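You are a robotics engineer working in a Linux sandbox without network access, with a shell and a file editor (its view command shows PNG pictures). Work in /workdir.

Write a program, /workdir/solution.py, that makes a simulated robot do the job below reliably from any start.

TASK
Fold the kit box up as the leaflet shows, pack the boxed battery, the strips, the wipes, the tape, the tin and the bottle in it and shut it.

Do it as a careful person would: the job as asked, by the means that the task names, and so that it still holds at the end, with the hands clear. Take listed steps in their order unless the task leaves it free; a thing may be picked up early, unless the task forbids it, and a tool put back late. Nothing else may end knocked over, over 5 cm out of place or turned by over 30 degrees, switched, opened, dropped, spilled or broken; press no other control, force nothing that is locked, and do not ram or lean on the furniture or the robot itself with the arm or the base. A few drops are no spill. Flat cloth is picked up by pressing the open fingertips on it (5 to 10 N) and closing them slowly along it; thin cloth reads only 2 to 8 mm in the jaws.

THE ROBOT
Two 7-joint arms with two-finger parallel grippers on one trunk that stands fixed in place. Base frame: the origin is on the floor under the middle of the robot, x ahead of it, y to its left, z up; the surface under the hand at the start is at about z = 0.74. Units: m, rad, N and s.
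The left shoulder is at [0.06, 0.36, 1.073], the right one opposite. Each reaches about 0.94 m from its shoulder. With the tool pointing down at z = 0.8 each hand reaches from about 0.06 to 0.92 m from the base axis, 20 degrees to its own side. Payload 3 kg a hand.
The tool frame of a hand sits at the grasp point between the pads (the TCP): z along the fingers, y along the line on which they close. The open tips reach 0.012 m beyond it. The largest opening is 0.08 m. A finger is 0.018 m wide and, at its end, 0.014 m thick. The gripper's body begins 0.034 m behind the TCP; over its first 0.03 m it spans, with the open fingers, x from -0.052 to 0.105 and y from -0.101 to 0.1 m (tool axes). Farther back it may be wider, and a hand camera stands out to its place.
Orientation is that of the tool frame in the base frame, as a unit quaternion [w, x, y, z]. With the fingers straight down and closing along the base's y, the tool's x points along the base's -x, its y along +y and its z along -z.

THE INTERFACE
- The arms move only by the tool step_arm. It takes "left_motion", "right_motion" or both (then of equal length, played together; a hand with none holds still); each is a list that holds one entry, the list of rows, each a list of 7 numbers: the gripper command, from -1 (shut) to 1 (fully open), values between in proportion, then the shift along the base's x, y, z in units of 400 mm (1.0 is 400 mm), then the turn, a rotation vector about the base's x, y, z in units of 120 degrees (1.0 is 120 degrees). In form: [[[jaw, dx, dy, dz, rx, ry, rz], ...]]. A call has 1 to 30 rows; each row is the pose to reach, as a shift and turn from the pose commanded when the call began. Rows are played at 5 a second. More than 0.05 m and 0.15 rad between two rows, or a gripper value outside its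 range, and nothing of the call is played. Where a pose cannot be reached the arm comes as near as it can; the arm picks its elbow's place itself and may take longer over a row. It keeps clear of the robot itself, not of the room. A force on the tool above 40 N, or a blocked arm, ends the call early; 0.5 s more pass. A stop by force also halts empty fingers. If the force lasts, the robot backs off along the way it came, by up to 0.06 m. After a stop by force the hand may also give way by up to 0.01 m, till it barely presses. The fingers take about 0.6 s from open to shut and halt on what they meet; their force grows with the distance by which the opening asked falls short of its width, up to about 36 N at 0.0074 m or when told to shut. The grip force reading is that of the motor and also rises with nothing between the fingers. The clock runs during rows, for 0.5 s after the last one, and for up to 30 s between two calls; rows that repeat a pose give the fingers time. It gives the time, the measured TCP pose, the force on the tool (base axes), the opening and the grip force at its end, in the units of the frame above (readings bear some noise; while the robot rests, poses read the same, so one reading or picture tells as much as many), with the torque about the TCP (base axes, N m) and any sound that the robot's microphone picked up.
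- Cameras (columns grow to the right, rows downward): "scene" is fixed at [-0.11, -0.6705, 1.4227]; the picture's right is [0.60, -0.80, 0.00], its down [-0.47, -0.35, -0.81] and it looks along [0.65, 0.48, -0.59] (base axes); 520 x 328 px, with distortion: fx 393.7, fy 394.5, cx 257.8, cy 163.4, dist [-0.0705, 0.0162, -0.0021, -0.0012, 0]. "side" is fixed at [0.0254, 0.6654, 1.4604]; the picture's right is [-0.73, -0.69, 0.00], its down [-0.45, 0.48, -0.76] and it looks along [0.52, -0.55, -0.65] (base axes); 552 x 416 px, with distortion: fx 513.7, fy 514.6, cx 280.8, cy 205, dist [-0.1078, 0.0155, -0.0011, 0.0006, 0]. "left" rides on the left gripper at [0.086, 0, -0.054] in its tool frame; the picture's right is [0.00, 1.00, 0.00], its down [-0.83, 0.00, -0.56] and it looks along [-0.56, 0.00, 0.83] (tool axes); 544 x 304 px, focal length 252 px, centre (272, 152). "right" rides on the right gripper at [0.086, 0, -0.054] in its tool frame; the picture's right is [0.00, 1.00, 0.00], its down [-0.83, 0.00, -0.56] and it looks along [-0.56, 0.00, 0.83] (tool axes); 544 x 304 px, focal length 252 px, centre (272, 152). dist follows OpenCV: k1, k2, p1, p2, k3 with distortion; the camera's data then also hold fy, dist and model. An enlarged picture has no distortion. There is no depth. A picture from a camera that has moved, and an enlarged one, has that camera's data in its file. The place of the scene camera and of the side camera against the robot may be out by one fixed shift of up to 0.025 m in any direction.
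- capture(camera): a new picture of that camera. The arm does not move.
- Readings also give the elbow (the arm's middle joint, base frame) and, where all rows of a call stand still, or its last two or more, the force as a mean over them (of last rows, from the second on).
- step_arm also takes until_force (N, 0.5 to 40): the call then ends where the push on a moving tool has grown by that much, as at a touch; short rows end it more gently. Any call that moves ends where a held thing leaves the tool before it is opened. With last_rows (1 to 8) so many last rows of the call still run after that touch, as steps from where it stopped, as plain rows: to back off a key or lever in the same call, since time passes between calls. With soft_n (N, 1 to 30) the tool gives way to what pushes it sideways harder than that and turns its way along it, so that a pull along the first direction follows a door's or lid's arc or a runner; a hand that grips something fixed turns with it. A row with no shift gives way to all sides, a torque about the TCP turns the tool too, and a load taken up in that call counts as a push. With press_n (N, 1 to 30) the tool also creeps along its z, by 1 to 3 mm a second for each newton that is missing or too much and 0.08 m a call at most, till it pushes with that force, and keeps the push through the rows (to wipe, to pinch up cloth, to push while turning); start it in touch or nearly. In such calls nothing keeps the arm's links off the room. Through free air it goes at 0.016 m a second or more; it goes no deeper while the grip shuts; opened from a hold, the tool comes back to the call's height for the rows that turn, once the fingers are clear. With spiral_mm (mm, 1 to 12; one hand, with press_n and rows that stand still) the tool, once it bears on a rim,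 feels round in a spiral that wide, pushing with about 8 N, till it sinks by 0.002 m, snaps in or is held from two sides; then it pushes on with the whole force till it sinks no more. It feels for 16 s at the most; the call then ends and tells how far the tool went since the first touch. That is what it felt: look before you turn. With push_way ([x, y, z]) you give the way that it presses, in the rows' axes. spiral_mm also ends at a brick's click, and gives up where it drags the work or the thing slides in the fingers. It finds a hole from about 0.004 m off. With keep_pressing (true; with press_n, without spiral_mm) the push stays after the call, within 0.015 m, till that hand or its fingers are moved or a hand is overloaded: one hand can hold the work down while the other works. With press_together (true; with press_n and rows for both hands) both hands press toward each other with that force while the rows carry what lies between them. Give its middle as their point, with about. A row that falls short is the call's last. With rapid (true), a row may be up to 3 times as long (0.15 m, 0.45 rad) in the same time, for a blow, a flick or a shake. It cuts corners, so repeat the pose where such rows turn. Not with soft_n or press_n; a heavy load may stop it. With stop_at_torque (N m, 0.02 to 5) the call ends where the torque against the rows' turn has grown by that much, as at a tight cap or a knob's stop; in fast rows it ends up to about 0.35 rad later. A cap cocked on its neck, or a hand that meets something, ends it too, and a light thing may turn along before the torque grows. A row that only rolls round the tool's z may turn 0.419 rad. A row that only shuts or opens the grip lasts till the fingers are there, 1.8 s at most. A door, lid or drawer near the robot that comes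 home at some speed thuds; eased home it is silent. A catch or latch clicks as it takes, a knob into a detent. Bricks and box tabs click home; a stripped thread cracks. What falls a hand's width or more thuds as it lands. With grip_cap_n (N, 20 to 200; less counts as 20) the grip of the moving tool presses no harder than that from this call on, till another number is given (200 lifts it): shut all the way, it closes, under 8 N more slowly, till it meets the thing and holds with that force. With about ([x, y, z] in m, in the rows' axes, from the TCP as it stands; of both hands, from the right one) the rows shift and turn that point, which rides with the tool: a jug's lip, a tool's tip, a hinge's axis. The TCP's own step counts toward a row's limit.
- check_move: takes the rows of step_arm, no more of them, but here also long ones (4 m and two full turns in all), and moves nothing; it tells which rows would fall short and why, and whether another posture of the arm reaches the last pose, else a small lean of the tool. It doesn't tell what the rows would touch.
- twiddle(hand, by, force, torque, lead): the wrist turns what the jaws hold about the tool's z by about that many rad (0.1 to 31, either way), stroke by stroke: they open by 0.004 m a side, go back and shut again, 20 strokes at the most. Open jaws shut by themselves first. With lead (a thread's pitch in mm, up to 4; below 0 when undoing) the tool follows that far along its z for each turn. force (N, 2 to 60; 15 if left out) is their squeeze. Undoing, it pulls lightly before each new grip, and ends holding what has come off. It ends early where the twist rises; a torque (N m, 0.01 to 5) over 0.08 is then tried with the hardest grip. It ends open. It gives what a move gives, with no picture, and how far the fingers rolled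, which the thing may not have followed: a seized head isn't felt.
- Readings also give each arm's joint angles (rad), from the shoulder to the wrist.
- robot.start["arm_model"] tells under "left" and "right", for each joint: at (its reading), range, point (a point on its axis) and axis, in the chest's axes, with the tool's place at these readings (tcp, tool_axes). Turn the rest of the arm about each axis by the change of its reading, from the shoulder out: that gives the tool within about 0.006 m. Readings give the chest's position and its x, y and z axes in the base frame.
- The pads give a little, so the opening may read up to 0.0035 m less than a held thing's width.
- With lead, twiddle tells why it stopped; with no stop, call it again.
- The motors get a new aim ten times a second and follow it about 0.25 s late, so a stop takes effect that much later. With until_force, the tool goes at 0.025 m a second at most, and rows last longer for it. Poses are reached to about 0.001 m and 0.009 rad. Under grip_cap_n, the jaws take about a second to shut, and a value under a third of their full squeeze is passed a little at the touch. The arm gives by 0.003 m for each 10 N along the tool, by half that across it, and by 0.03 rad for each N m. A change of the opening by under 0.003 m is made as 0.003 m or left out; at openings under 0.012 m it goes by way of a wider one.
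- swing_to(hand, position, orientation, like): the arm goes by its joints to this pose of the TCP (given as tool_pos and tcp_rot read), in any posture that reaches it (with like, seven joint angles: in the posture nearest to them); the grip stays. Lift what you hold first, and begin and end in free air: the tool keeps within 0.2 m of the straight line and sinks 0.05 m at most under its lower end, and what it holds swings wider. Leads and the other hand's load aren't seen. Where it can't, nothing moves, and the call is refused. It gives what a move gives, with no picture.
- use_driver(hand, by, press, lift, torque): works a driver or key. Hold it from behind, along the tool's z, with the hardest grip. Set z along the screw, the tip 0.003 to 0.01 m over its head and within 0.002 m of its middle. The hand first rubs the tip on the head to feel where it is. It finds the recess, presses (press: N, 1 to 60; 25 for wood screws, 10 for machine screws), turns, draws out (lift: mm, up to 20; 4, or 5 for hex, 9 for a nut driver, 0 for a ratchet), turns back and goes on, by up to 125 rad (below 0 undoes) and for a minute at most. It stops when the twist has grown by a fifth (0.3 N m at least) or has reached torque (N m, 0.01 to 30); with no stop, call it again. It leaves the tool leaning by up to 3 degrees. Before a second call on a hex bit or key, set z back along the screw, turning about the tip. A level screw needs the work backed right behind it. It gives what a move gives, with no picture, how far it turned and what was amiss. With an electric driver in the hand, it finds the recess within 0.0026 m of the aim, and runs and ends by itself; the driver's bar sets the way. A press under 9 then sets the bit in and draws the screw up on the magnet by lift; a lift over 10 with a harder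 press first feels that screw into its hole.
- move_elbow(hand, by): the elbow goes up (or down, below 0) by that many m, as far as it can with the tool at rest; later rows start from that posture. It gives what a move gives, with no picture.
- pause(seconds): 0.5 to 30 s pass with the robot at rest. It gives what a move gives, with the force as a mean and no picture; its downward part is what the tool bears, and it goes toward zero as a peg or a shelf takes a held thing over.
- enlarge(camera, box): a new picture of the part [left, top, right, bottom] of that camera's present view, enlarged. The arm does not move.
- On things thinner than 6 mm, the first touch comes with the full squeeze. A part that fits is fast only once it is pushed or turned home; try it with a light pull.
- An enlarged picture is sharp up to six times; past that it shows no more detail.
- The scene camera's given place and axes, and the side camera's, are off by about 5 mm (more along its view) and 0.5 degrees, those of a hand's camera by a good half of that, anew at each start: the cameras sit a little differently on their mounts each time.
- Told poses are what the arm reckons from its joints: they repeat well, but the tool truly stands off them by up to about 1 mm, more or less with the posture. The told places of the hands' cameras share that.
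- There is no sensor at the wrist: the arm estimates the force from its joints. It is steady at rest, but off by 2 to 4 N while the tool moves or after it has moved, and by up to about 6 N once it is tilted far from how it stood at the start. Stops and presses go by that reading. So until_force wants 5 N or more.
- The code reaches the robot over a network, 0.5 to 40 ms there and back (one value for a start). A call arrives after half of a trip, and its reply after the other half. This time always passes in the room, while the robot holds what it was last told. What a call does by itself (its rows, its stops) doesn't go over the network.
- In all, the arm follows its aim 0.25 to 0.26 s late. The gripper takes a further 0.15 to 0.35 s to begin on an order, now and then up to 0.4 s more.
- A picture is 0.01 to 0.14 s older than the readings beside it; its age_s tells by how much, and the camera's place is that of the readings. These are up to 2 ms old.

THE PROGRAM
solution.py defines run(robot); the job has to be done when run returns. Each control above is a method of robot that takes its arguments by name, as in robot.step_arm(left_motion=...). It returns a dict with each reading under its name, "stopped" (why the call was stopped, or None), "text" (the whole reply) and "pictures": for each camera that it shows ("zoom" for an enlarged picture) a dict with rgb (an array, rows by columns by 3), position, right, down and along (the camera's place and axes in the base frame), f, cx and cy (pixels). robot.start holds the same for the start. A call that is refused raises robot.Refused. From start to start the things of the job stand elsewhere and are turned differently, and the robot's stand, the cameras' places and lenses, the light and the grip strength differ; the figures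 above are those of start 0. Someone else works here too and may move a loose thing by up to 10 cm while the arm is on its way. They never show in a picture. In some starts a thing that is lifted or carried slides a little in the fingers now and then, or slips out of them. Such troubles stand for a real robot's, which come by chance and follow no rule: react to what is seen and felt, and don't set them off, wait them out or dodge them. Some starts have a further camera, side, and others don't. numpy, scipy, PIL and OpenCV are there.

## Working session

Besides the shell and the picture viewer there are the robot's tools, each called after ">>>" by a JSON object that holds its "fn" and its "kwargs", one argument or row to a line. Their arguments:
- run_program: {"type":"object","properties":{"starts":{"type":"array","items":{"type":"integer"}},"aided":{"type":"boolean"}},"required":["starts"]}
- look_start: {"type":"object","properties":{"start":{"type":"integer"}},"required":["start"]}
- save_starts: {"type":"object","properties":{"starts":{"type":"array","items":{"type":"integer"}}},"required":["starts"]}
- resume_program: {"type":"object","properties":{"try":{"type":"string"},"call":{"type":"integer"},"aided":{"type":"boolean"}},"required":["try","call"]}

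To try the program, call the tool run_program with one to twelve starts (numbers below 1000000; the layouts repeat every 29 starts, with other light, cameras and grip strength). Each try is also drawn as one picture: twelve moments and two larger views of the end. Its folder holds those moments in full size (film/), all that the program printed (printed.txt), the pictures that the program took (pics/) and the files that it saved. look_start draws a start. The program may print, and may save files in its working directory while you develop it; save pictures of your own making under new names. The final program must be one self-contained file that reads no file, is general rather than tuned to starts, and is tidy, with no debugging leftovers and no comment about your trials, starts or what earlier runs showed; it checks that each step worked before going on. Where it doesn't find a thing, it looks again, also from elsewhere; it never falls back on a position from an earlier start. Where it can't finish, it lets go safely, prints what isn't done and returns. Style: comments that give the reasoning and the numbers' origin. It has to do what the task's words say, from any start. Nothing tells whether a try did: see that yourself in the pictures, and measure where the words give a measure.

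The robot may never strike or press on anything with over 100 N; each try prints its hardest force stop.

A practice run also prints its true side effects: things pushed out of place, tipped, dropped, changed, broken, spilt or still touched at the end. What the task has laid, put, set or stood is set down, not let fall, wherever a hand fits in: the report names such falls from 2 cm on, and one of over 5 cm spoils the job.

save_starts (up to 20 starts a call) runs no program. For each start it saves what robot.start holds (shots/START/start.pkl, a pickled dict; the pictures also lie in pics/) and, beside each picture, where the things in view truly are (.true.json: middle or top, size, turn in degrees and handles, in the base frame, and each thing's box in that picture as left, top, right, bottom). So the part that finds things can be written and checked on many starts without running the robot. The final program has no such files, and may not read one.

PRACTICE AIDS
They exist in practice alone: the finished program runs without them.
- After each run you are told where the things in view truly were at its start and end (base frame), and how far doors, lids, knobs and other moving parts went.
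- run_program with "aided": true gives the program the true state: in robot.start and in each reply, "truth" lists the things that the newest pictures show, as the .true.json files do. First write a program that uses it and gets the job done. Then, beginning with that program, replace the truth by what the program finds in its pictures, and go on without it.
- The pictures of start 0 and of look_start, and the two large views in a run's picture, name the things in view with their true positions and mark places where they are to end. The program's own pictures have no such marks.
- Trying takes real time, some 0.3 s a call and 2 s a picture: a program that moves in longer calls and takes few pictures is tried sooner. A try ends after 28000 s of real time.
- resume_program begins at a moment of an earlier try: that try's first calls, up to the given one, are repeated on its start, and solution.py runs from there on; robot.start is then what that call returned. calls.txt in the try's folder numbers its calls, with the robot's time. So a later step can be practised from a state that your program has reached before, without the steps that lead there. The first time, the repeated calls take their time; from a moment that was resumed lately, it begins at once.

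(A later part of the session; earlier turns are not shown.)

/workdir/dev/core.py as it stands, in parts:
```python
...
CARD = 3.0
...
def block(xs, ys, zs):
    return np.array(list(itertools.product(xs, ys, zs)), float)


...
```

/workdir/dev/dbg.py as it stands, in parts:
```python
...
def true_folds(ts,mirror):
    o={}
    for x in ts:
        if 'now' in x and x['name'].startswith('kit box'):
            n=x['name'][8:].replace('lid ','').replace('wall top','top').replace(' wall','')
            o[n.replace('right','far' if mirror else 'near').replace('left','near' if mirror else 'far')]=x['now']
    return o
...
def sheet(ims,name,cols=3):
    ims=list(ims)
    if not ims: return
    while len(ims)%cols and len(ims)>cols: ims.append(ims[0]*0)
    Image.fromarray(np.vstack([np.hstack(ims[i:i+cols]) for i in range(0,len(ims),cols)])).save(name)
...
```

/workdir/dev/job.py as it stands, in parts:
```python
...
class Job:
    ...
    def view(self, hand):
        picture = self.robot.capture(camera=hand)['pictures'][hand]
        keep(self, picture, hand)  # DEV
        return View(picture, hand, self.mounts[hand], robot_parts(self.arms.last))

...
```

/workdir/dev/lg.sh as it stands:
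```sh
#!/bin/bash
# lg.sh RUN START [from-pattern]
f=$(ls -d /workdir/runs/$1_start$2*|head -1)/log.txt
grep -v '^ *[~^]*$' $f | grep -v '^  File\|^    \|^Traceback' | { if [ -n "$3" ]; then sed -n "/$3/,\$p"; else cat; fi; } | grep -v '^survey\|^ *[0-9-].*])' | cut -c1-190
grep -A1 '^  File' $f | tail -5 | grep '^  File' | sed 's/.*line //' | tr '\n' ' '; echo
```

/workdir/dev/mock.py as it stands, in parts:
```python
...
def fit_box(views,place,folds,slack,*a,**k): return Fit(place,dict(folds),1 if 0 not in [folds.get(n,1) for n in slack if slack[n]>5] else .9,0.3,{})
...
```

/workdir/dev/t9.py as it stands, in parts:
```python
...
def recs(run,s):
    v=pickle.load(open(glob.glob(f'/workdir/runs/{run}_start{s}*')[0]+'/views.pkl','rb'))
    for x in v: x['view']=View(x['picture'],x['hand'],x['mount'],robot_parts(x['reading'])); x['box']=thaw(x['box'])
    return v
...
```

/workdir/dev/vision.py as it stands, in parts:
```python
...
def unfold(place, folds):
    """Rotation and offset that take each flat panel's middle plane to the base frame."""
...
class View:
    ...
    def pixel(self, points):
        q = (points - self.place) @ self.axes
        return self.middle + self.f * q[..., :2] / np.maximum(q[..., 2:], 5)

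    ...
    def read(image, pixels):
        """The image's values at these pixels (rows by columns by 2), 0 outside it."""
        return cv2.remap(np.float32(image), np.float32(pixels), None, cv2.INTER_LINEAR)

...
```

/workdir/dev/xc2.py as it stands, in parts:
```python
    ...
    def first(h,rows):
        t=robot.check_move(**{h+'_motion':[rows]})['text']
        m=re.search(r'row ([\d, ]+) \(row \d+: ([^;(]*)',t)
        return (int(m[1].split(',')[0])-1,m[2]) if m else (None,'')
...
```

View /workdir/runs/062_start61/film.png

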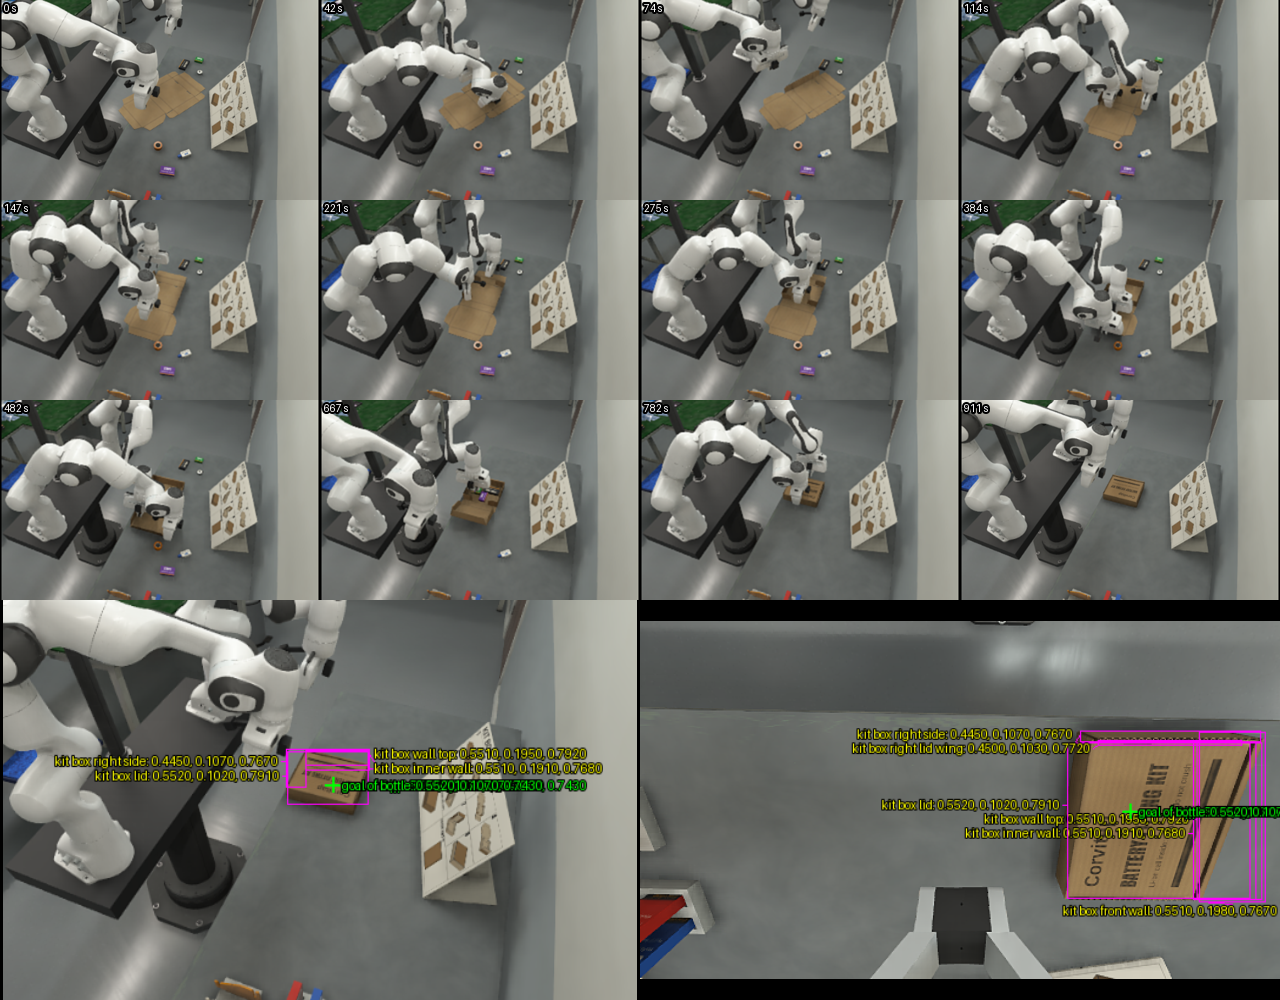

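```bash
cd /workdir && dev/lg.sh 062 61 '==== front' | grep -v 'check share 0.9\|check share 1\|^plan' | cut -c1-170
```

```text
==== front #134 t=262
#147 down 3.1: t=278 l(1.0,-211.9,1.1) F(-2,0,-1) op0.0 
#150 preload: t=281 l(0.5,-206.5,1.1) F(-2,-13,1) op0.0 r(-0.8,19.1,3.5) F(7,8,25) op0.0 
#151 lifted: t=288 l(1.3,-168.9,73.4) F(-1,1,-1) op0.0 top=4 front=4
#156 inspect share 1.00 +-0.4 moved [1.4, 0.1],0.2 err [1.3, -0.2],0.2 front=6/4 top=4/4
#159 check share 0.81 +-0.6 moved [-0.9, 0.5],-0.0 err [0.4, 0.4],0.1
#167 engaged 4.2: t=309 l(-0.3,-204.1,3.4) F(0,-7,0) op0.0 
#168 roll 36: t=311 l(-0.7,-195.1,32.3) F(-1,-9,2) op0.0 inner=7 top=15 front=12
#169 roll 68: t=314 l(-0.7,-158.2,77.8) F(2,-2,-0) op0.0 inner=10 top=19 front=42
#170 roll 102: t=316 l(-0.3,-106.4,96.0) F(-0,-4,2) op7.8 inner=7 top=15 front=81
#171 roll 134: t=318 l(-0.9,-101.3,87.3) F(1,-2,7) op49.8 inner=12 top=23 front=92 RFe=103 LFe=101
#172 roll 166: t=321 l(-1.6,-87.5,81.3) F(-3,-1,7) op49.6 inner=16 top=52 RFe=100
#173 roll 198: t=323 l(-1.8,-81.4,71.7) F(-1,-3,9) op49.0 top=44 inner=60 LFe=99 RFe=97
#174 roll 222: t=324 l(-1.8,-84.2,61.9) F(-3,-1,6) op49.1 top=50 inner=80 LFe=93 RFe=93
#175 rolled: t=330 l(-1.1,-75.9,19.8) F(-3,-0,5) op28.1 inner=102 front=90 LFe=91 RFe=91
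   #178 STOP stopped in row 4 (left hand): the held thing left the tool; the commanded pose is now the measured one
#180 squeezed: t=336 l(0.9,-87.3,10.5) F(-3,-2,2) op9.7 off(1,-2,0d,tilt0) inner=123 top=55 Rs=88
#181 down: t=338 l(0.0,-86.6,9.3) F(8,-6,30) op9.9 inner=114 top=65 Ls=88
   #182 heard: click, click
#182 rocked: t=342 l(-0.5,-86.5,7.1) F(7,-6,29) op10.1 inner=96 top=83
#183 eased: t=344 l(-0.8,-84.6,6.6) F(6,-2,28) op13.0 inner=92 top=88
#189 inspect share 0.96 +-0.4 moved [1.2, -0.6],0.5 err [0.6, 0.1],0.5 near side=80/89 far side=85 front=89/89 top=54/88 inner=34/92
==== flap #189 t=350
#202 down 3.4: t=366 r(0.2,361.5,1.2) F(-1,0,-0) op0.0 off(-2,-1,-0d,tilt0) 
#206 preload: t=372 r(0.2,356.7,1.1) F(-1,21,-0) op0.0 l(-0.5,195.0,6.3) F(9,-5,27) op0.0 off(-2,-1,-0d,tilt0) 
#207 lifted: t=377 r(-0.1,348.2,26.2) F(2,22,9) op0.0 off(-2,-1,-0d,tilt0) flap=37
#210 58: t=384 r(-0.2,337.2,29.0) F(-1,6,-2) op0.0 off(-2,-1,-0d,tilt0) flap=59
#211 folded: t=387 r(-1.0,298.7,25.4) F(-2,3,3) op0.0 off(-2,-1,-0d,tilt0) flap=127
#216 inspect share 0.94 +-0.4 moved [-0.6, -1.8],0.1 err [1.0, -0.3],0.2 near side=80/89 far side=88 near front ear=86/90 flap=75/74
==== near wing #216 t=399
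#219 check share 0.88 +-0.9 moved [-0.4, 0.6],-0.3 err [0.6, 0.3],0.1
#228 down 0.0: t=414 r(162.0,248.2,-2.5) F(-1,0,-1) op0.0 flap=74
#232 preload: t=419 r(154.2,249.0,-3.0) F(13,3,3) op0.0 l(-84.8,225.0,5.9) F(6,-4,26) op0.0 off(-3,1,-0d,tilt0) 
#233 lifted: t=424 r(142.9,250.0,18.7) F(17,4,3) op0.0 off(-4,1,-0d,tilt0) Rwing=32
#236 58: t=432 r(131.9,274.3,29.1) F(5,2,1) op0.0 off(-4,1,-0d,tilt0) Rwing=59
#237 folded: t=435 r(79.7,274.0,11.7) F(3,1,4) op0.0 off(-4,1,-0d,tilt0) Rwing=164
#242 inspect share 0.95 +-0.4 moved [-3.6, 0.9],0.4 err [0.6, -0.1],0.6 near side=80/89 near front ear=86/90 near wing=110/97
==== far wing #242 t=447
#245 check share 0.56 +-1.2 moved [-0.7, 1.5],-0.1 err [-0.1, 1.4],0.5
#255 down 3.4: t=464 r(-157.1,248.0,1.1) F(-1,1,0) op0.0 off(0,-2,-1d,tilt0) Rwing=89
#259 preload: t=469 r(-150.7,248.7,4.1) F(-19,-0,-1) op0.0 l(77.8,224.6,5.8) F(8,-5,27) op0.0 Lwing=5
#260 lifted: t=475 r(-138.9,248.8,30.3) F(-18,1,7) op0.0 Lwing=42
#263 58: t=482 r(-129.4,273.8,29.0) F(-6,-0,-1) op0.0 Lwing=62
#264 folded: t=485 r(-82.4,273.5,9.6) F(-0,1,6) op0.0 Lwing=160
#269 inspect share 0.93 +-0.4 moved [-0.1, -1.0],-0.2 err [0.8, -0.4],0.2 near side=81/89 near front ear=86/90 near wing=110/89
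==== back #269 t=498
#272 check share 0.86 +-0.8 moved [-0.1, 0.3],-0.0 err [0.7, -0.1],0.2
#276 pinched: t=509 r(-0.8,312.8,20.7) F(-1,1,-2) op2.7 l(-0.0,-86.3,30.0) F(-1,-1,0) op9.4 inner=94 Lwing=94
#281 clear: t=522 r(-0.3,270.7,164.0) F(-1,2,0) op50.5 top=86
#285 up: t=536 r(-0.2,67.6,200.2) F(-1,0,-1) op0.0 inner=96
#292 inspect share 0.91 +-0.4 moved [-0.2, 0.4],-0.0 err [0.5, -0.6],0.6 near side=81/89 near front ear=86/90 top=88/83 inner=91/96 near wing=110/89 back=14 lid=12/13
==== battery #292 t=547
grasp battery [598. 416. 748.] 85 cost 0.7 left -95 70.0 True
  seen battery [(0.93, [-2.1, 0.2, 0.5], 0)] ([-56.0, -306.0, 8.0], 0)
#298 gripped: t=559 l(-54.3,-306.3,6.8) F(1,-1,-0) op47.6 top=83
#302 check share 0.83 +-0.9 moved [0.5, -0.0],-0.2 err [1.0, -0.6],0.3
in hand battery []
#304 set: t=568 l(-39.7,-26.1,10.0) F(-0,-1,-0) op47.6 back=13
  seen battery [(0.95, [1.7, 1.7, 0.5], 0)] ([-41.0, -26.0, 11.0], 0)
==== strips #308 t=572
grasp strips [ 738. -378.  748.] 12 cost 0.1 right -168 62.0 True
  seen strips [(0.96, [1.6, 0.2, 0.0], 0)] ([-173.0, 493.0, 8.0], 0)
#314 gripped: t=583 r(-175.5,493.2,7.3) F(-1,0,1) op38.6 
#319 check share 0.87 +-0.4 moved [-1.5, 0.1],0.2 err [-0.5, -0.5],0.5
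in hand strips [(0.62, [1.4, 0.7, 0.0], 0)]
#321 set: t=593 r(-5.7,39.1,10.5) F(-1,0,0) op38.6 
  seen strips [(0.95, [0.7, 1.4, 0.0], 0)] ([-6.0, 41.0, 11.0], 0)
==== wipes #325 t=597
grasp wipes [687. 504. 749.] -4 cost 0.0 left 176 68.0 True
  seen wipes [(0.96, [-0.6, 1.4, 0.0], 0)] ([-145.0, -391.0, 9.0], 0)
#332 gripped: t=610 l(-144.8,-393.0,7.3) F(0,2,-1) op44.7 
#337 check share 0.83 +-0.7 moved [0.8, -0.1],-0.4 err [0.3, -0.7],0.1
in hand wipes []
#339 set: t=619 l(49.4,4.4,10.3) F(-0,-1,-2) op44.7 
  seen wipes [(0.91, [2.3, 0.5, 0.0], 1)] ([49.0, 5.0, 12.0], 0)
==== tape #343 t=623
grasp tape [ 649. -266.  750.] 0 cost 0.6 right -105 66.0 True
  seen tape [(0.96, [0.8, 0.7, 0.0], 0)] ([-87.0, 378.0, 10.0], 0)
#349 gripped: t=635 r(-88.4,378.0,6.9) F(-1,1,1) op43.5 lid=13
#354 check share 0.74 +-0.9 moved [-0.2, -0.3],0.4 err [0.2, -1.0],0.5
in hand tape [(0.65, [2.6, -1.2, 0.0], 89)]
#356 set: t=645 r(52.7,-49.7,9.8) F(-1,1,0) op43.5 
  seen tape [(0.67, [1.6, 0.8, 0.0], 0)] ([53.0, -49.0, 13.0], 0)
==== tin #360 t=648
grasp tin [719. 371. 749.] 0 cost 0.0 left 180 62.0 True
  seen tin [(0.76, [-3.9, 0.8, 0.0], 0)] ([-177.0, -258.0, 9.0], 0)
#367 gripped: t=662 l(-173.7,-259.1,6.8) F(1,-0,3) op38.8 
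#371 check share 0.75 +-1.0 moved [1.3, 0.7],-0.1 err [1.5, -0.2],0.3
in hand tin []
#373 set: t=671 l(53.5,53.9,9.8) F(2,0,1) op38.8 off(-1,0,-0d,tilt0) 
  seen tin [(0.63, [-3.7, 1.0, 0.0], 0)] ([54.0, 57.0, 12.0], 0)
==== bottle #377 t=675
grasp bottle [ 785. -266.  749.] 217 cost 0.3 right -143 52.0 True
  seen bottle [(0.93, [-1.6, -2.0, 0.0], 0)] ([-228.0, 380.0, 9.0], 0)
#383 gripped: t=687 r(-226.4,382.5,6.9) F(-1,1,1) op29.5 off(-1,0,-0d,tilt0) 
in hand bottle []
#389 set: t=696 r(-60.6,40.4,10.0) F(-1,-0,1) op29.5 
  seen bottle [(0.83, [0.1, -2.1, 0.0], 1)] ([-61.0, 38.0, 12.0], 0)
==== lid #393 t=700
#396 check share 0.64 +-0.9 moved [-0.5, 1.5],-0.4 err [-0.8, 0.7],0.3
#401 over: t=721 r(-0.6,-10.4,150.2) F(-2,1,1) op0.6 l(-0.2,-97.7,38.3) F(1,0,2) op0.0 off(1,1,-0d,tilt0) lid=50
#402 straddle: t=727 r(-0.9,55.6,60.6) F(-1,2,-1) op79.5 l(-0.2,-97.9,38.3) F(0,-1,1) op0.0 lid=71 back=90
#405 tucked: t=734 l(0.3,-84.6,58.0) F(0,-1,2) op0.0 r(-0.7,55.7,60.2) F(-1,1,-1) op79.7 flap=99 lid=78 back=88
#406 follow: t=735 r(-0.6,54.7,56.8) F(-2,3,1) op79.7 l(0.3,-84.6,57.9) F(0,-1,2) op0.0 lid=80
#408 off flap: t=738 l(-0.1,-53.8,101.7) F(1,-1,1) op0.0 r(-0.4,54.2,56.6) F(-3,1,1) op79.7 flap=94
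#409 pressed: t=743 l(-0.4,-58.5,57.1) F(1,2,2) op0.0 r(-0.4,54.1,56.1) F(-1,2,-1) op79.7 flap=88 lid=92
   #411 right hand out of reach, approached as far as the arm can: row 3 (row 3: the arm would meet the other arm; short by 0.018 m and 0.0 rad)
!!!! UPSET out of reach ['step', 'shut', 'lift', 'move', 'play']
==== lid #411 t=749
   #412 right hand out of reach, approached as far as the arm can: row 1 (row 1: the arm would meet the other arm; short by 0.004 m and 0.0 rad)
#416 inspect share 0.91 +-0.4 moved [0.9, -0.4],0.3 err [0.1, -0.7],0.4 near side=81/89 near front ear=86/90 top=88/83 inner=91/96 flap=78/88 near wing=110/89 back=89 lid
#419 check share 0.86 +-0.7 moved [-0.9, 1.2],0.1 err [-0.8, 0.5],0.5
#423 over: t=767 r(0.5,-11.6,150.7) F(-1,0,-1) op0.0 l(-0.4,-97.0,38.5) F(1,-1,3) op0.0 
#424 straddle: t=773 r(-0.3,55.5,60.1) F(-1,2,-3) op79.9 l(-0.1,-97.5,38.2) F(1,-1,2) op0.0 
#427 tucked: t=780 l(0.5,-84.1,57.8) F(1,1,1) op0.0 r(-0.1,55.2,60.5) F(-1,0,-2) op79.9 off(1,-2,-0d,tilt0) 
#428 follow: t=781 r(0.5,54.0,56.7) F(-2,-1,-1) op79.9 l(0.6,-84.1,57.9) F(1,1,1) op0.0 off(1,-2,-0d,tilt0) 
#430 off flap: t=784 l(-0.1,-53.9,101.4) F(1,-1,0) op0.0 r(0.3,53.7,56.7) F(-2,-1,-2) op79.9 off(1,-2,-0d,tilt0) 
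#431 pressed: t=788 l(0.1,-58.0,56.5) F(-1,2,4) op0.0 r(0.3,53.8,56.7) F(-2,-1,-2) op79.9 off(1,-2,-0d,tilt0) 
   #433 right hand out of reach, approached as far as the arm can: row 2 (row 2: the arm would meet the other arm; short by 0.007 m and 0.0 rad)
!!!! UPSET out of reach ['step', 'shut', 'lift', 'move', 'play']
==== lid #433 t=795
   #434 right hand out of reach, approached as far as the arm can: row 1 (row 1: the arm would meet the other arm; short by 0.004 m and 0.0 rad)
#438 inspect share 0.94 +-0.6 moved [1.7, -1.6],-0.2 err [0.9, -0.1],0.2 near side=81/89 near front ear=86/90 top=88/83 inner=91/96 flap=75/87 near wing=110/89 lid=87/93
#441 check share 0.84 +-0.8 moved [-0.9, 0.8],0.1 err [-0.1, 0.8],0.4
#445 over: t=812 r(0.1,-10.8,151.0) F(-2,2,-1) op0.0 l(0.5,-98.1,38.3) F(1,-1,2) op0.0 
#446 straddle: t=818 r(-0.3,56.0,60.5) F(-2,2,-3) op79.9 l(0.4,-98.1,38.1) F(1,-1,2) op0.0 
#449 tucked: t=825 l(-0.1,-85.1,57.0) F(-1,0,1) op0.0 r(-0.3,55.7,60.7) F(-1,2,-2) op79.9 
#450 follow: t=826 r(-0.2,54.0,56.5) F(-1,1,-1) op79.9 l(0.0,-85.1,57.0) F(-1,0,1) op0.0 
#452 off flap: t=829 l(0.3,-54.2,101.1) F(0,1,2) op0.0 r(-0.5,54.2,56.6) F(-1,2,-1) op79.9 
#453 pressed: t=834 l(0.3,-58.5,56.3) F(-1,2,2) op0.0 r(-0.4,54.2,56.5) F(-1,2,-1) op79.9 
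#461 inspect share 0.95 +-0.4 moved [0.8, -0.5],0.0 err [0.7, 0.3],0.3 near side=81/89 near front ear=86/90 top=88/83 inner=91/96 flap=75/87 near wing=110/89 lid=87/93
!!!! UPSET the lid has not stayed shut ['step', 'shut']
==== lid #461 t=852
#466 inspect share 0.91 +-0.4 moved [-0.2, -0.6],-0.0 err [0.5, -0.3],0.2 near side=80/89 far side=92 near front ear=86/90 top=88/83 inner=91/96 flap=88/87 near wing=110/
#469 check share 0.89 +-0.7 moved [-2.2, 0.9],-0.0 err [-1.7, 0.6],0.3
#473 over: t=868 r(0.3,-11.2,150.4) F(-1,1,-0) op0.0 l(0.1,-97.6,38.7) F(-1,-0,1) op0.0 off(2,0,-0d,tilt0) 
#474 straddle: t=873 r(-0.5,55.3,59.8) F(-1,3,-2) op79.9 l(0.1,-97.8,38.6) F(1,-1,2) op0.0 off(2,-1,-0d,tilt0) 
#477 tucked: t=880 l(0.9,-84.5,58.2) F(1,-0,1) op0.0 r(-0.3,55.0,59.9) F(-0,1,-1) op79.9 off(3,-1,-0d,tilt0) 
#478 follow: t=881 r(-0.1,54.2,56.1) F(-2,-1,-0) op79.9 l(0.7,-84.3,58.2) F(2,-1,1) op0.0 off(3,-2,-0d,tilt0) 
#480 off flap: t=884 l(-0.0,-54.0,101.9) F(1,1,0) op0.0 r(0.1,53.7,56.2) F(-1,-1,-1) op79.9 off(3,-2,-0d,tilt0) 
#481 pressed: t=889 l(0.9,-58.6,56.6) F(1,-0,1) op0.0 r(0.1,53.8,56.2) F(-2,-0,-1) op79.9 off(3,-2,-0d,tilt0) 
#489 inspect share 0.90 +-0.4 moved [3.4, -1.6],-0.0 err [0.7, 0.0],0.4 near side=82/89 near front ear=86/90 top=88/83 inner=91/96 flap=77/87 near wing=110/89 lid=87/93
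!!!! UPSET the lid has not stayed shut ['step', 'shut']
```

```bash
cd /workdir && dev/lg.sh 062 62 '==== front' | grep -v 'check share 0.9\|check share 1\|^plan' | cut -c1-170
```

```text
==== front #153 t=290
#161 check share 0.87 +-0.9 moved [-0.1, 0.3],0.2 err [-0.9, 1.0],0.3
#166 down 4.1: t=306 r(0.7,-212.2,1.4) F(1,-3,-0) op0.0 
#169 preload: t=309 r(0.5,-206.8,1.3) F(-2,-12,-1) op0.0 l(-0.5,20.2,3.9) F(5,5,24) op0.0 
#170 lifted: t=316 r(0.3,-171.7,74.8) F(-0,-7,1) op0.0 inner=14 top=21 front=29
#175 inspect share 0.99 +-0.4 moved [0.9, -1.0],-0.3 err [-0.0, -0.0],-0.1 front=10/10 top=7/6
#183 check share 0.87 +-1.0 moved [0.3, -0.4],0.3 err [-1.0, 0.2],0.3
#186 engaged 2.8: t=337 r(0.4,-203.7,10.3) F(1,-7,-0) op0.0 inner=-1 top=6 front=9
#187 roll 45: t=339 r(-0.2,-190.0,42.5) F(2,-7,2) op0.0 inner=5 top=14 front=22
#188 roll 77: t=341 r(-0.3,-149.6,82.3) F(1,-5,0) op0.0 off(-0,-0,-1d,tilt1) inner=8 top=18 front=49
#189 roll 110: t=344 r(0.0,-106.2,93.8) F(1,-3,0) op22.0 inner=6 top=15 front=86 LFe=89
#190 roll 142: t=346 r(-0.5,-98.6,85.8) F(0,-4,4) op49.8 inner=13 top=30 front=92 RFe=102 LFe=106
#191 roll 174: t=348 r(-1.2,-85.0,79.4) F(1,-2,6) op49.8 top=61 inner=16 RFe=104 LFe=102
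#192 roll 206: t=350 r(-1.1,-81.3,67.2) F(-2,0,4) op49.8 top=69 inner=46 front=90 RFe=95 LFe=94
#193 roll 222: t=351 r(-1.2,-85.6,59.4) F(-1,0,4) op49.8 top=87 front=88 RFe=91 LFe=91
#194 rolled: t=358 r(-0.4,-76.0,19.0) F(-1,-1,3) op28.0 inner=54 top=97
#198 squeezed: t=363 r(-0.6,-82.3,17.7) F(5,9,28) op20.2 off(1,-2,-1d,tilt0) inner=72 top=90 Rs=89
   #199 STOP stopped in row 5 (right hand): the force on the tool passed its limit at 42 N (the readings are from after the stop); the commanded pose is now the measured 
#199 down: t=364 r(-1.8,-83.8,18.3) F(1,-3,5) op16.6 off(-0,-2,-1d,tilt0) inner=88 top=80
   #200 STOP stopped in row 2 (right hand): the force on the tool passed its limit at 43 N (the readings are from after the stop); the commanded pose is now the measured 
#200 rocked: t=365 r(-2.7,-84.3,17.2) F(0,-3,1) op13.2 off(-1,-1,-1d,tilt1) inner=103 top=71
   #201 STOP stopped in row 1 (right hand): the held thing left the tool; the commanded pose is now the measured one
#202 eased: t=368 r(-3.9,-84.1,9.8) F(9,-8,30) op10.4 front=90 inner=109
#204 squeezed: t=371 r(0.6,-85.4,10.0) F(-4,-0,8) op10.2 off(2,-0,-1d,tilt0) 
#205 down: t=373 r(0.3,-85.3,9.8) F(5,-6,34) op10.0 off(2,-0,-1d,tilt0) 
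#206 rocked: t=376 r(-0.3,-85.3,9.6) F(4,-3,28) op10.2 off(2,-0,-1d,tilt1) 
   #207 heard: click, click
#207 eased: t=379 r(-0.2,-84.4,7.5) F(1,-2,30) op12.8 off(2,-0,-1d,tilt0) inner=90 top=90
#213 inspect share 0.88 +-0.4 moved [2.1, -0.5],-0.3 err [0.1, -0.2],0.1 near side=81/89 far side=81 near back ear=89/86 front=89/89 top=53/90 inner=3/90
==== flap #213 t=385
#226 down 3.6: t=403 l(-0.8,361.3,0.9) F(-2,1,2) op0.0 
#230 preload: t=408 l(-0.5,357.6,0.9) F(0,23,4) op0.0 r(-0.0,195.4,7.5) F(8,-11,27) op0.0 
#231 lifted: t=414 l(-0.9,350.5,25.2) F(2,21,9) op0.0 flap=35
#234 58: t=421 l(0.3,338.8,29.2) F(-0,6,4) op0.0 flap=58
#235 folded: t=423 l(-0.8,300.2,25.6) F(-4,5,5) op0.0 flap=126
#240 inspect share 0.91 +-0.4 moved [-0.4, -0.6],0.0 err [-0.3, 0.1],-0.1 near side=80/89 far side=84 near back ear=89/86
==== near wing #240 t=436
#243 check share 0.70 +-1.2 moved [-0.1, 0.5],-0.1 err [-0.3, 0.6],-0.0
#253 down 3.6: t=453 l(161.7,247.7,1.1) F(-3,1,2) op0.0 off(-1,-1,-0d,tilt0) flap=74
#257 preload: t=458 l(151.5,247.8,1.1) F(15,3,7) op0.0 r(-87.3,223.8,7.3) F(2,-7,27) op0.0 off(-3,-1,-0d,tilt0) 
#258 lifted: t=464 l(142.4,248.6,22.7) F(15,3,7) op0.0 off(-5,-0,-0d,tilt0) Lwing=32
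#261 58: t=472 l(131.5,274.2,29.2) F(6,1,4) op0.0 off(-5,1,-0d,tilt0) Lwing=56
#262 folded: t=475 l(79.5,273.6,11.0) F(3,-0,6) op0.0 off(-5,1,-0d,tilt0) Lwing=166
#267 inspect share 0.97 +-0.4 moved [-4.7, 0.6],-0.3 err [-0.3, 1.1],0.1 near side=80/89 far side=87 near front ear=86/90 near back ear=89/86 near wing=106/98
==== far wing #267 t=487
#270 check share 0.47 +-1.3 moved [-1.1, 0.6],0.1 err [-1.4, 1.7],0.1
!!!! UPSET the box has moved ['step', 'fold_wing', 'hold_for', 'check']
==== far wing #270 t=491
#275 inspect share 0.96 +-0.4 moved [-0.5, 0.0],0.1 err [-0.9, 1.2],0.3 near side=80/89 near front ear=86/90 near back ear=89/86 flap=77/74 near wing=106/98 far wing=3
#278 check share 0.49 +-1.5 moved [0.2, 0.3],-0.0 err [-0.7, 1.4],0.1
!!!! UPSET the box has moved ['step', 'fold_wing', 'hold_for', 'check']
==== far wing #278 t=503
#283 inspect share 0.96 +-0.4 moved [0.6, -0.1],-0.1 err [-0.3, 1.1],0.2 near side=81/89 near front ear=86/90 near back ear=89/86 flap=77/74 near wing=106/98
#286 check share 0.57 +-1.7 moved [-0.0, 0.5],0.0 err [-0.3, 1.6],0.0
#291 check share 0.86 +-1.8 moved [0.5, -0.5],-0.2 err [0.2, 1.1],-0.2
#296 down 3.7: t=527 l(-157.7,248.6,1.3) F(-4,0,2) op0.0 Lwing=87 Ls=89
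#300 preload: t=532 l(-152.4,248.7,4.6) F(-19,1,0) op0.0 r(78.2,224.8,7.0) F(7,-11,28) op0.0 Rwing=4
#301 lifted: t=538 l(-120.8,248.3,22.8) F(-2,0,2) op0.0 Rwing=13
!!!! UPSET the far wing did not come up ['step', 'fold_wing', 'fold_panel']
==== far wing #301 t=538
#306 inspect share 0.97 +-0.4 moved [-1.8, 1.0],0.6 err [-0.7, 1.0],0.1 near side=80/89 near front ear=86/90 near back ear=89/86 flap=77/74 near wing=106/87 far wing=17
#309 check share 0.52 +-1.3 moved [-0.7, 1.0],0.0 err [-1.4, 2.0],0.4
!!!! UPSET the box has moved ['step', 'fold_wing', 'hold_for', 'check']
```

```bash
cd /workdir
cat dev/t9.py; python3 - <<'E'
import sys; sys.argv=['x']
exec(open('/workdir/dev/t9.py').read().split("if __name__")[0]) if False else None
E
```

```text
exec(open('/workdir/dev/t1.py').read().split("if __name__")[0])
import glob
def recs(run,s):
    v=pickle.load(open(glob.glob(f'/workdir/runs/{run}_start{s}*')[0]+'/views.pkl','rb'))
    for x in v: x['view']=View(x['picture'],x['hand'],x['mount'],robot_parts(x['reading'])); x['box']=thaw(x['box'])
    return v
if __name__=='__main__':
  for s in (61,80,62,58):
    v=recs('052',s); print(s,[(x['n'],x['hand'][0]) for x in v][:14])
    k=[i for i,x in enumerate(v) if x['box'] is not None][0]
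    T=true_frame({'truth':[t for x in v[:4] for t in x['truth']]})
    views=[x['view'] for x in v[:k+4]]
    m={'left':np.zeros(6),'right':np.zeros(6)}
    f=fit_box(views,v[k]['box'],{},{},m,(8,4,3,3))
    print(' old',[np.round(x['mount'],1) for x in v[k:k+2]]); print(' new',[np.round(a,1) for a in m.values()],round(f.share,2),np.round(T.local(f.place.origin),1))
    groups=[]
    for x in v[k:]:
        if groups and groups[-1][-1]['n']==x['n']-1: groups[-1].append(x)
        else: groups.append([x])
    for g in groups:
        ts=[t for x in g for t in x['truth']]
        if not any(t['name']=='kit box' for t in ts): continue
        T=true_frame({'truth':ts}); o=''
        for mm in (None,m):
            for x in g: x['view'].mount(mm[x['hand']] if mm else x['mount'])
            f=fit_box([x['view'] for x in g],g[0]['box'],g[0]['folds'],{n:1 for n in g[0]['folds']},reaches=(12,6,4,3),off=3)
            o+=f"   {f.share:.2f} {np.round(T.local(f.place.origin)[:2],1)} {wrap(f.place.yaw-T.yaw):.1f}"
        if s in (61,80): print('  ',g[0]['n'],len(g),round(g[0]['view'].place[2]-740),o)
```

```bash
cd /workdir && head -12 dev/t1.py | cut -c1-200; cat > dev/t10.py <<'E'
exec(open('/workdir/dev/t9.py').read().split("\nif __name__")[0])
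v=recs('062',61)
base={'near side':89,'far side':89,'near front ear':90,'far front ear':90,'near back ear':89,'far back ear':89,'front':89.5,'top':86,'inner':94,'near wing':91,'far wing':92}
for n in (416,438,461,466,489):
    g=[x for x in v if n-2<=x['n']<=n]
    views=[x['view'] for x in g]
    print(n,len(g),{k:round(a,1) for k,a in true_folds([t for x in g for t in x['truth']],False).items() if k in('lid','back','flap')})
    for lid in (92,88,84,78):
        fo={**base,'back':88,'lid':lid,'flap':88}
        f=fit_box(views,g[0]['box'],fo,{'back':1,'lid':30,'flap':3})
        f2=fit_box(views,g[0]['box'],fo,{})
        print('   ',lid,round(f.share,2),{k:round(f.folds[k],1) for k in('back','lid','flap')},round(f.unsure_folds['lid'],1),'fixed',round(f2.share,2))
ims=[x['picture']['rgb'] for x in v if 459<=x['n']<=461]
sheet(ims,'/workdir/tmp/a.png',2)
E
python3 dev/t10.py
```

```text
import sys,time
for f in ('core','dbg','vision','things'): exec(open(f'/workdir/dev/{f}.py').read())
def draw(view,place,folds,k=2):
    im=cv2.resize(np.uint8(np.clip(view.rgb*110,0,255)),None,fx=k,fy=k,interpolation=cv2.INTER_CUBIC)
    fr=cv2.resize(view.free.astype('u1'),None,fx=k,fy=k)==0; im[fr]=im[fr]*[.7,.7,1]
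    m=outline_matches(view,place,folds,4); r=misses(view,m,unfold(place,folds))
    for e,n,d in zip(m['edge'],m['normal'],r):
        p=(e+n*d+.5)*k-.5; cv2.circle(im,tuple(np.int32(p*8)),10,(0,255,0) if abs(d)<1 else (255,0,0),-1,cv2.LINE_AA,3)
    return im
def load(s):
    v=pickle.load(open(f'/workdir/runs/049_start{s}/views.pkl','rb')); out=[]
    for i,x in enumerate(v):
416 2 {'flap': 88.0, 'lid': 91.8}
    92 0.92 {'back': np.float64(88.7), 'lid': np.float64(88.8), 'flap': np.float64(88.0)} 0.7 fixed 0.93
    88 0.92 {'back': np.float64(88.8), 'lid': np.float64(87.7), 'flap': np.float64(88.0)} 0.5 fixed 0.91
    84 0.92 {'back': np.float64(88.8), 'lid': np.float64(87.7), 'flap': np.float64(88.0)} 0.5 fixed 0.77
    78 0.92 {'back': np.float64(88.8), 'lid': np.float64(87.7), 'flap': np.float64(88.0)} 0.5 fixed 0.75
438 2 {'flap': 86.9, 'lid': 92.8}
    92 0.94 {'back': np.float64(88.1), 'lid': np.float64(89.9), 'flap': np.float64(88.0)} 0.7 fixed 0.92
    88 0.91 {'back': np.float64(88.1), 'lid': np.float64(88.1), 'flap': np.float64(88.0)} 0.5 fixed 0.9
    84 0.91 {'back': np.float64(88.1), 'lid': np.float64(88.1), 'flap': np.float64(88.0)} 0.5 fixed 0.78
    78 0.91 {'back': np.float64(88.1), 'lid': np.float64(88.1), 'flap': np.float64(88.0)} 0.5 fixed 0.77
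461 2 {'flap': 87.0, 'lid': 92.7}
    92 0.93 {'back': np.float64(88.2), 'lid': np.float64(89.6), 'flap': np.float64(88.0)} 0.7 fixed 0.93
    88 0.92 {'back': np.float64(88.3), 'lid': np.float64(88.0), 'flap': np.float64(88.0)} 0.4 fixed 0.91
    84 0.92 {'back': np.float64(88.3), 'lid': np.float64(88.0), 'flap': np.float64(88.0)} 0.4 fixed 0.78
    78 0.92 {'back': np.float64(88.3), 'lid': np.float64(88.0), 'flap': np.float64(88.0)} 0.4 fixed 0.77
466 2 {'flap': 87.0, 'lid': 92.7}
    92 0.93 {'back': np.float64(88.3), 'lid': np.float64(90.2), 'flap': np.float64(88.0)} 0.6 fixed 0.93
    88 0.9 {'back': np.float64(88.4), 'lid': np.float64(87.9), 'flap': np.float64(88.0)} 0.5 fixed 0.88
    84 0.9 {'back': np.float64(88.4), 'lid': np.float64(87.9), 'flap': np.float64(88.0)} 0.5 fixed 0.77
    78 0.9 {'back': np.float64(88.4), 'lid': np.float64(87.9), 'flap': np.float64(88.0)} 0.5 fixed 0.75
489 2 {'flap': 87.1, 'lid': 92.6}
    92 0.9 {'back': np.float64(88.5), 'lid': np.float64(89.8), 'flap': np.float64(88.0)} 0.7 fixed 0.9
    88 0.9 {'back': np.float64(88.6), 'lid': np.float64(87.9), 'flap': np.float64(88.0)} 0.5 fixed 0.87
    84 0.9 {'back': np.float64(88.6), 'lid': np.float64(87.9), 'flap': np.float64(88.0)} 0.5 fixed 0.77
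    78 0.9 {'back': np.float64(88.6), 'lid': np.float64(87.9), 'flap': np.float64(88.0)} 0.5 fixed 0.76
```

View /workdir/tmp/a.png

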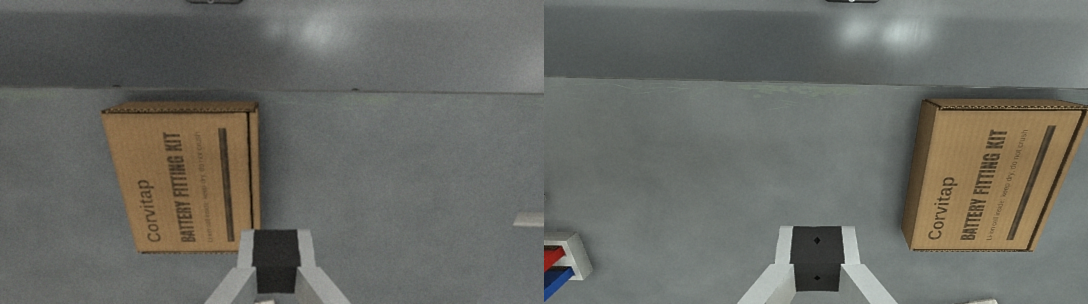

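```bash
cd /workdir && cat >> dev/vision.py <<'E'


def lid_slope(views, place):
    """A lid that is nearly shut lies within the box's outline, but its print shows its height to two cameras.

    Answers with the slope (180 is level) at which the print lies alike in both pictures, and how alike that is.
    """
    print_on_lid, best = block(np.arange(-90, 91, 1.5), np.arange(200, 300, 1.5), (-CARD / 2,)), (-1, 0)
    for slope in np.arange(160, 186, 0.5):
        R, t = unfold(place, dict(back=88, lid=slope - 88))['lid']
        pixels = [view.pixel(print_on_lid @ R.T + t)[None] for view in views]
        free = np.all([view.read(view.free, at) > 0.99 for view, at in zip(views, pixels)], 0)
        if free.mean() > 0.3:
            best = max(best, (np.corrcoef([view.read(view.light, at)[free] for view, at in zip(views, pixels)])[0, 1], slope))
    return best[::-1]
E
cat > dev/t10.py <<'E'
exec(open('/workdir/dev/t9.py').read().split("\nif __name__")[0])
v=recs('062',61)
base={'near side':89,'far side':89,'near front ear':90,'far front ear':90,'near back ear':89,'far back ear':89,'front':89.5,'top':86,'inner':94,'near wing':91,'far wing':92}
for n in (392,416,438,461,466,489):
    g=[x for x in v if n-2<=x['n']<=n]
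    views=[x['view'] for x in g]
    t0=time.time()
    print(n,len(g),lid_slope(views,g[0]['box']) if len(g)==2 else '',time.time()-t0)
g=[x for x in v if 290<=x['n']<=292]; print(lid_slope([x['view'] for x in g],g[0]['box']))
E
python3 dev/t10.py
```

```text
392 0  3.814697265625e-06
416 2 (np.float64(180.5), np.float64(0.9751297402549037)) 0.05730938911437988
438 2 (np.float64(180.5), np.float64(0.9806976011007115)) 0.05561041831970215
461 2 (np.float64(180.5), np.float64(0.982821584343706)) 0.05375266075134277
466 2 (np.float64(180.5), np.float64(0.9838159574426976)) 0.05449318885803223
489 2 (np.float64(180.5), np.float64(0.9833532370512746)) 0.05515599250793457
(np.float64(185.5), np.float64(0.5580971189989746))
```

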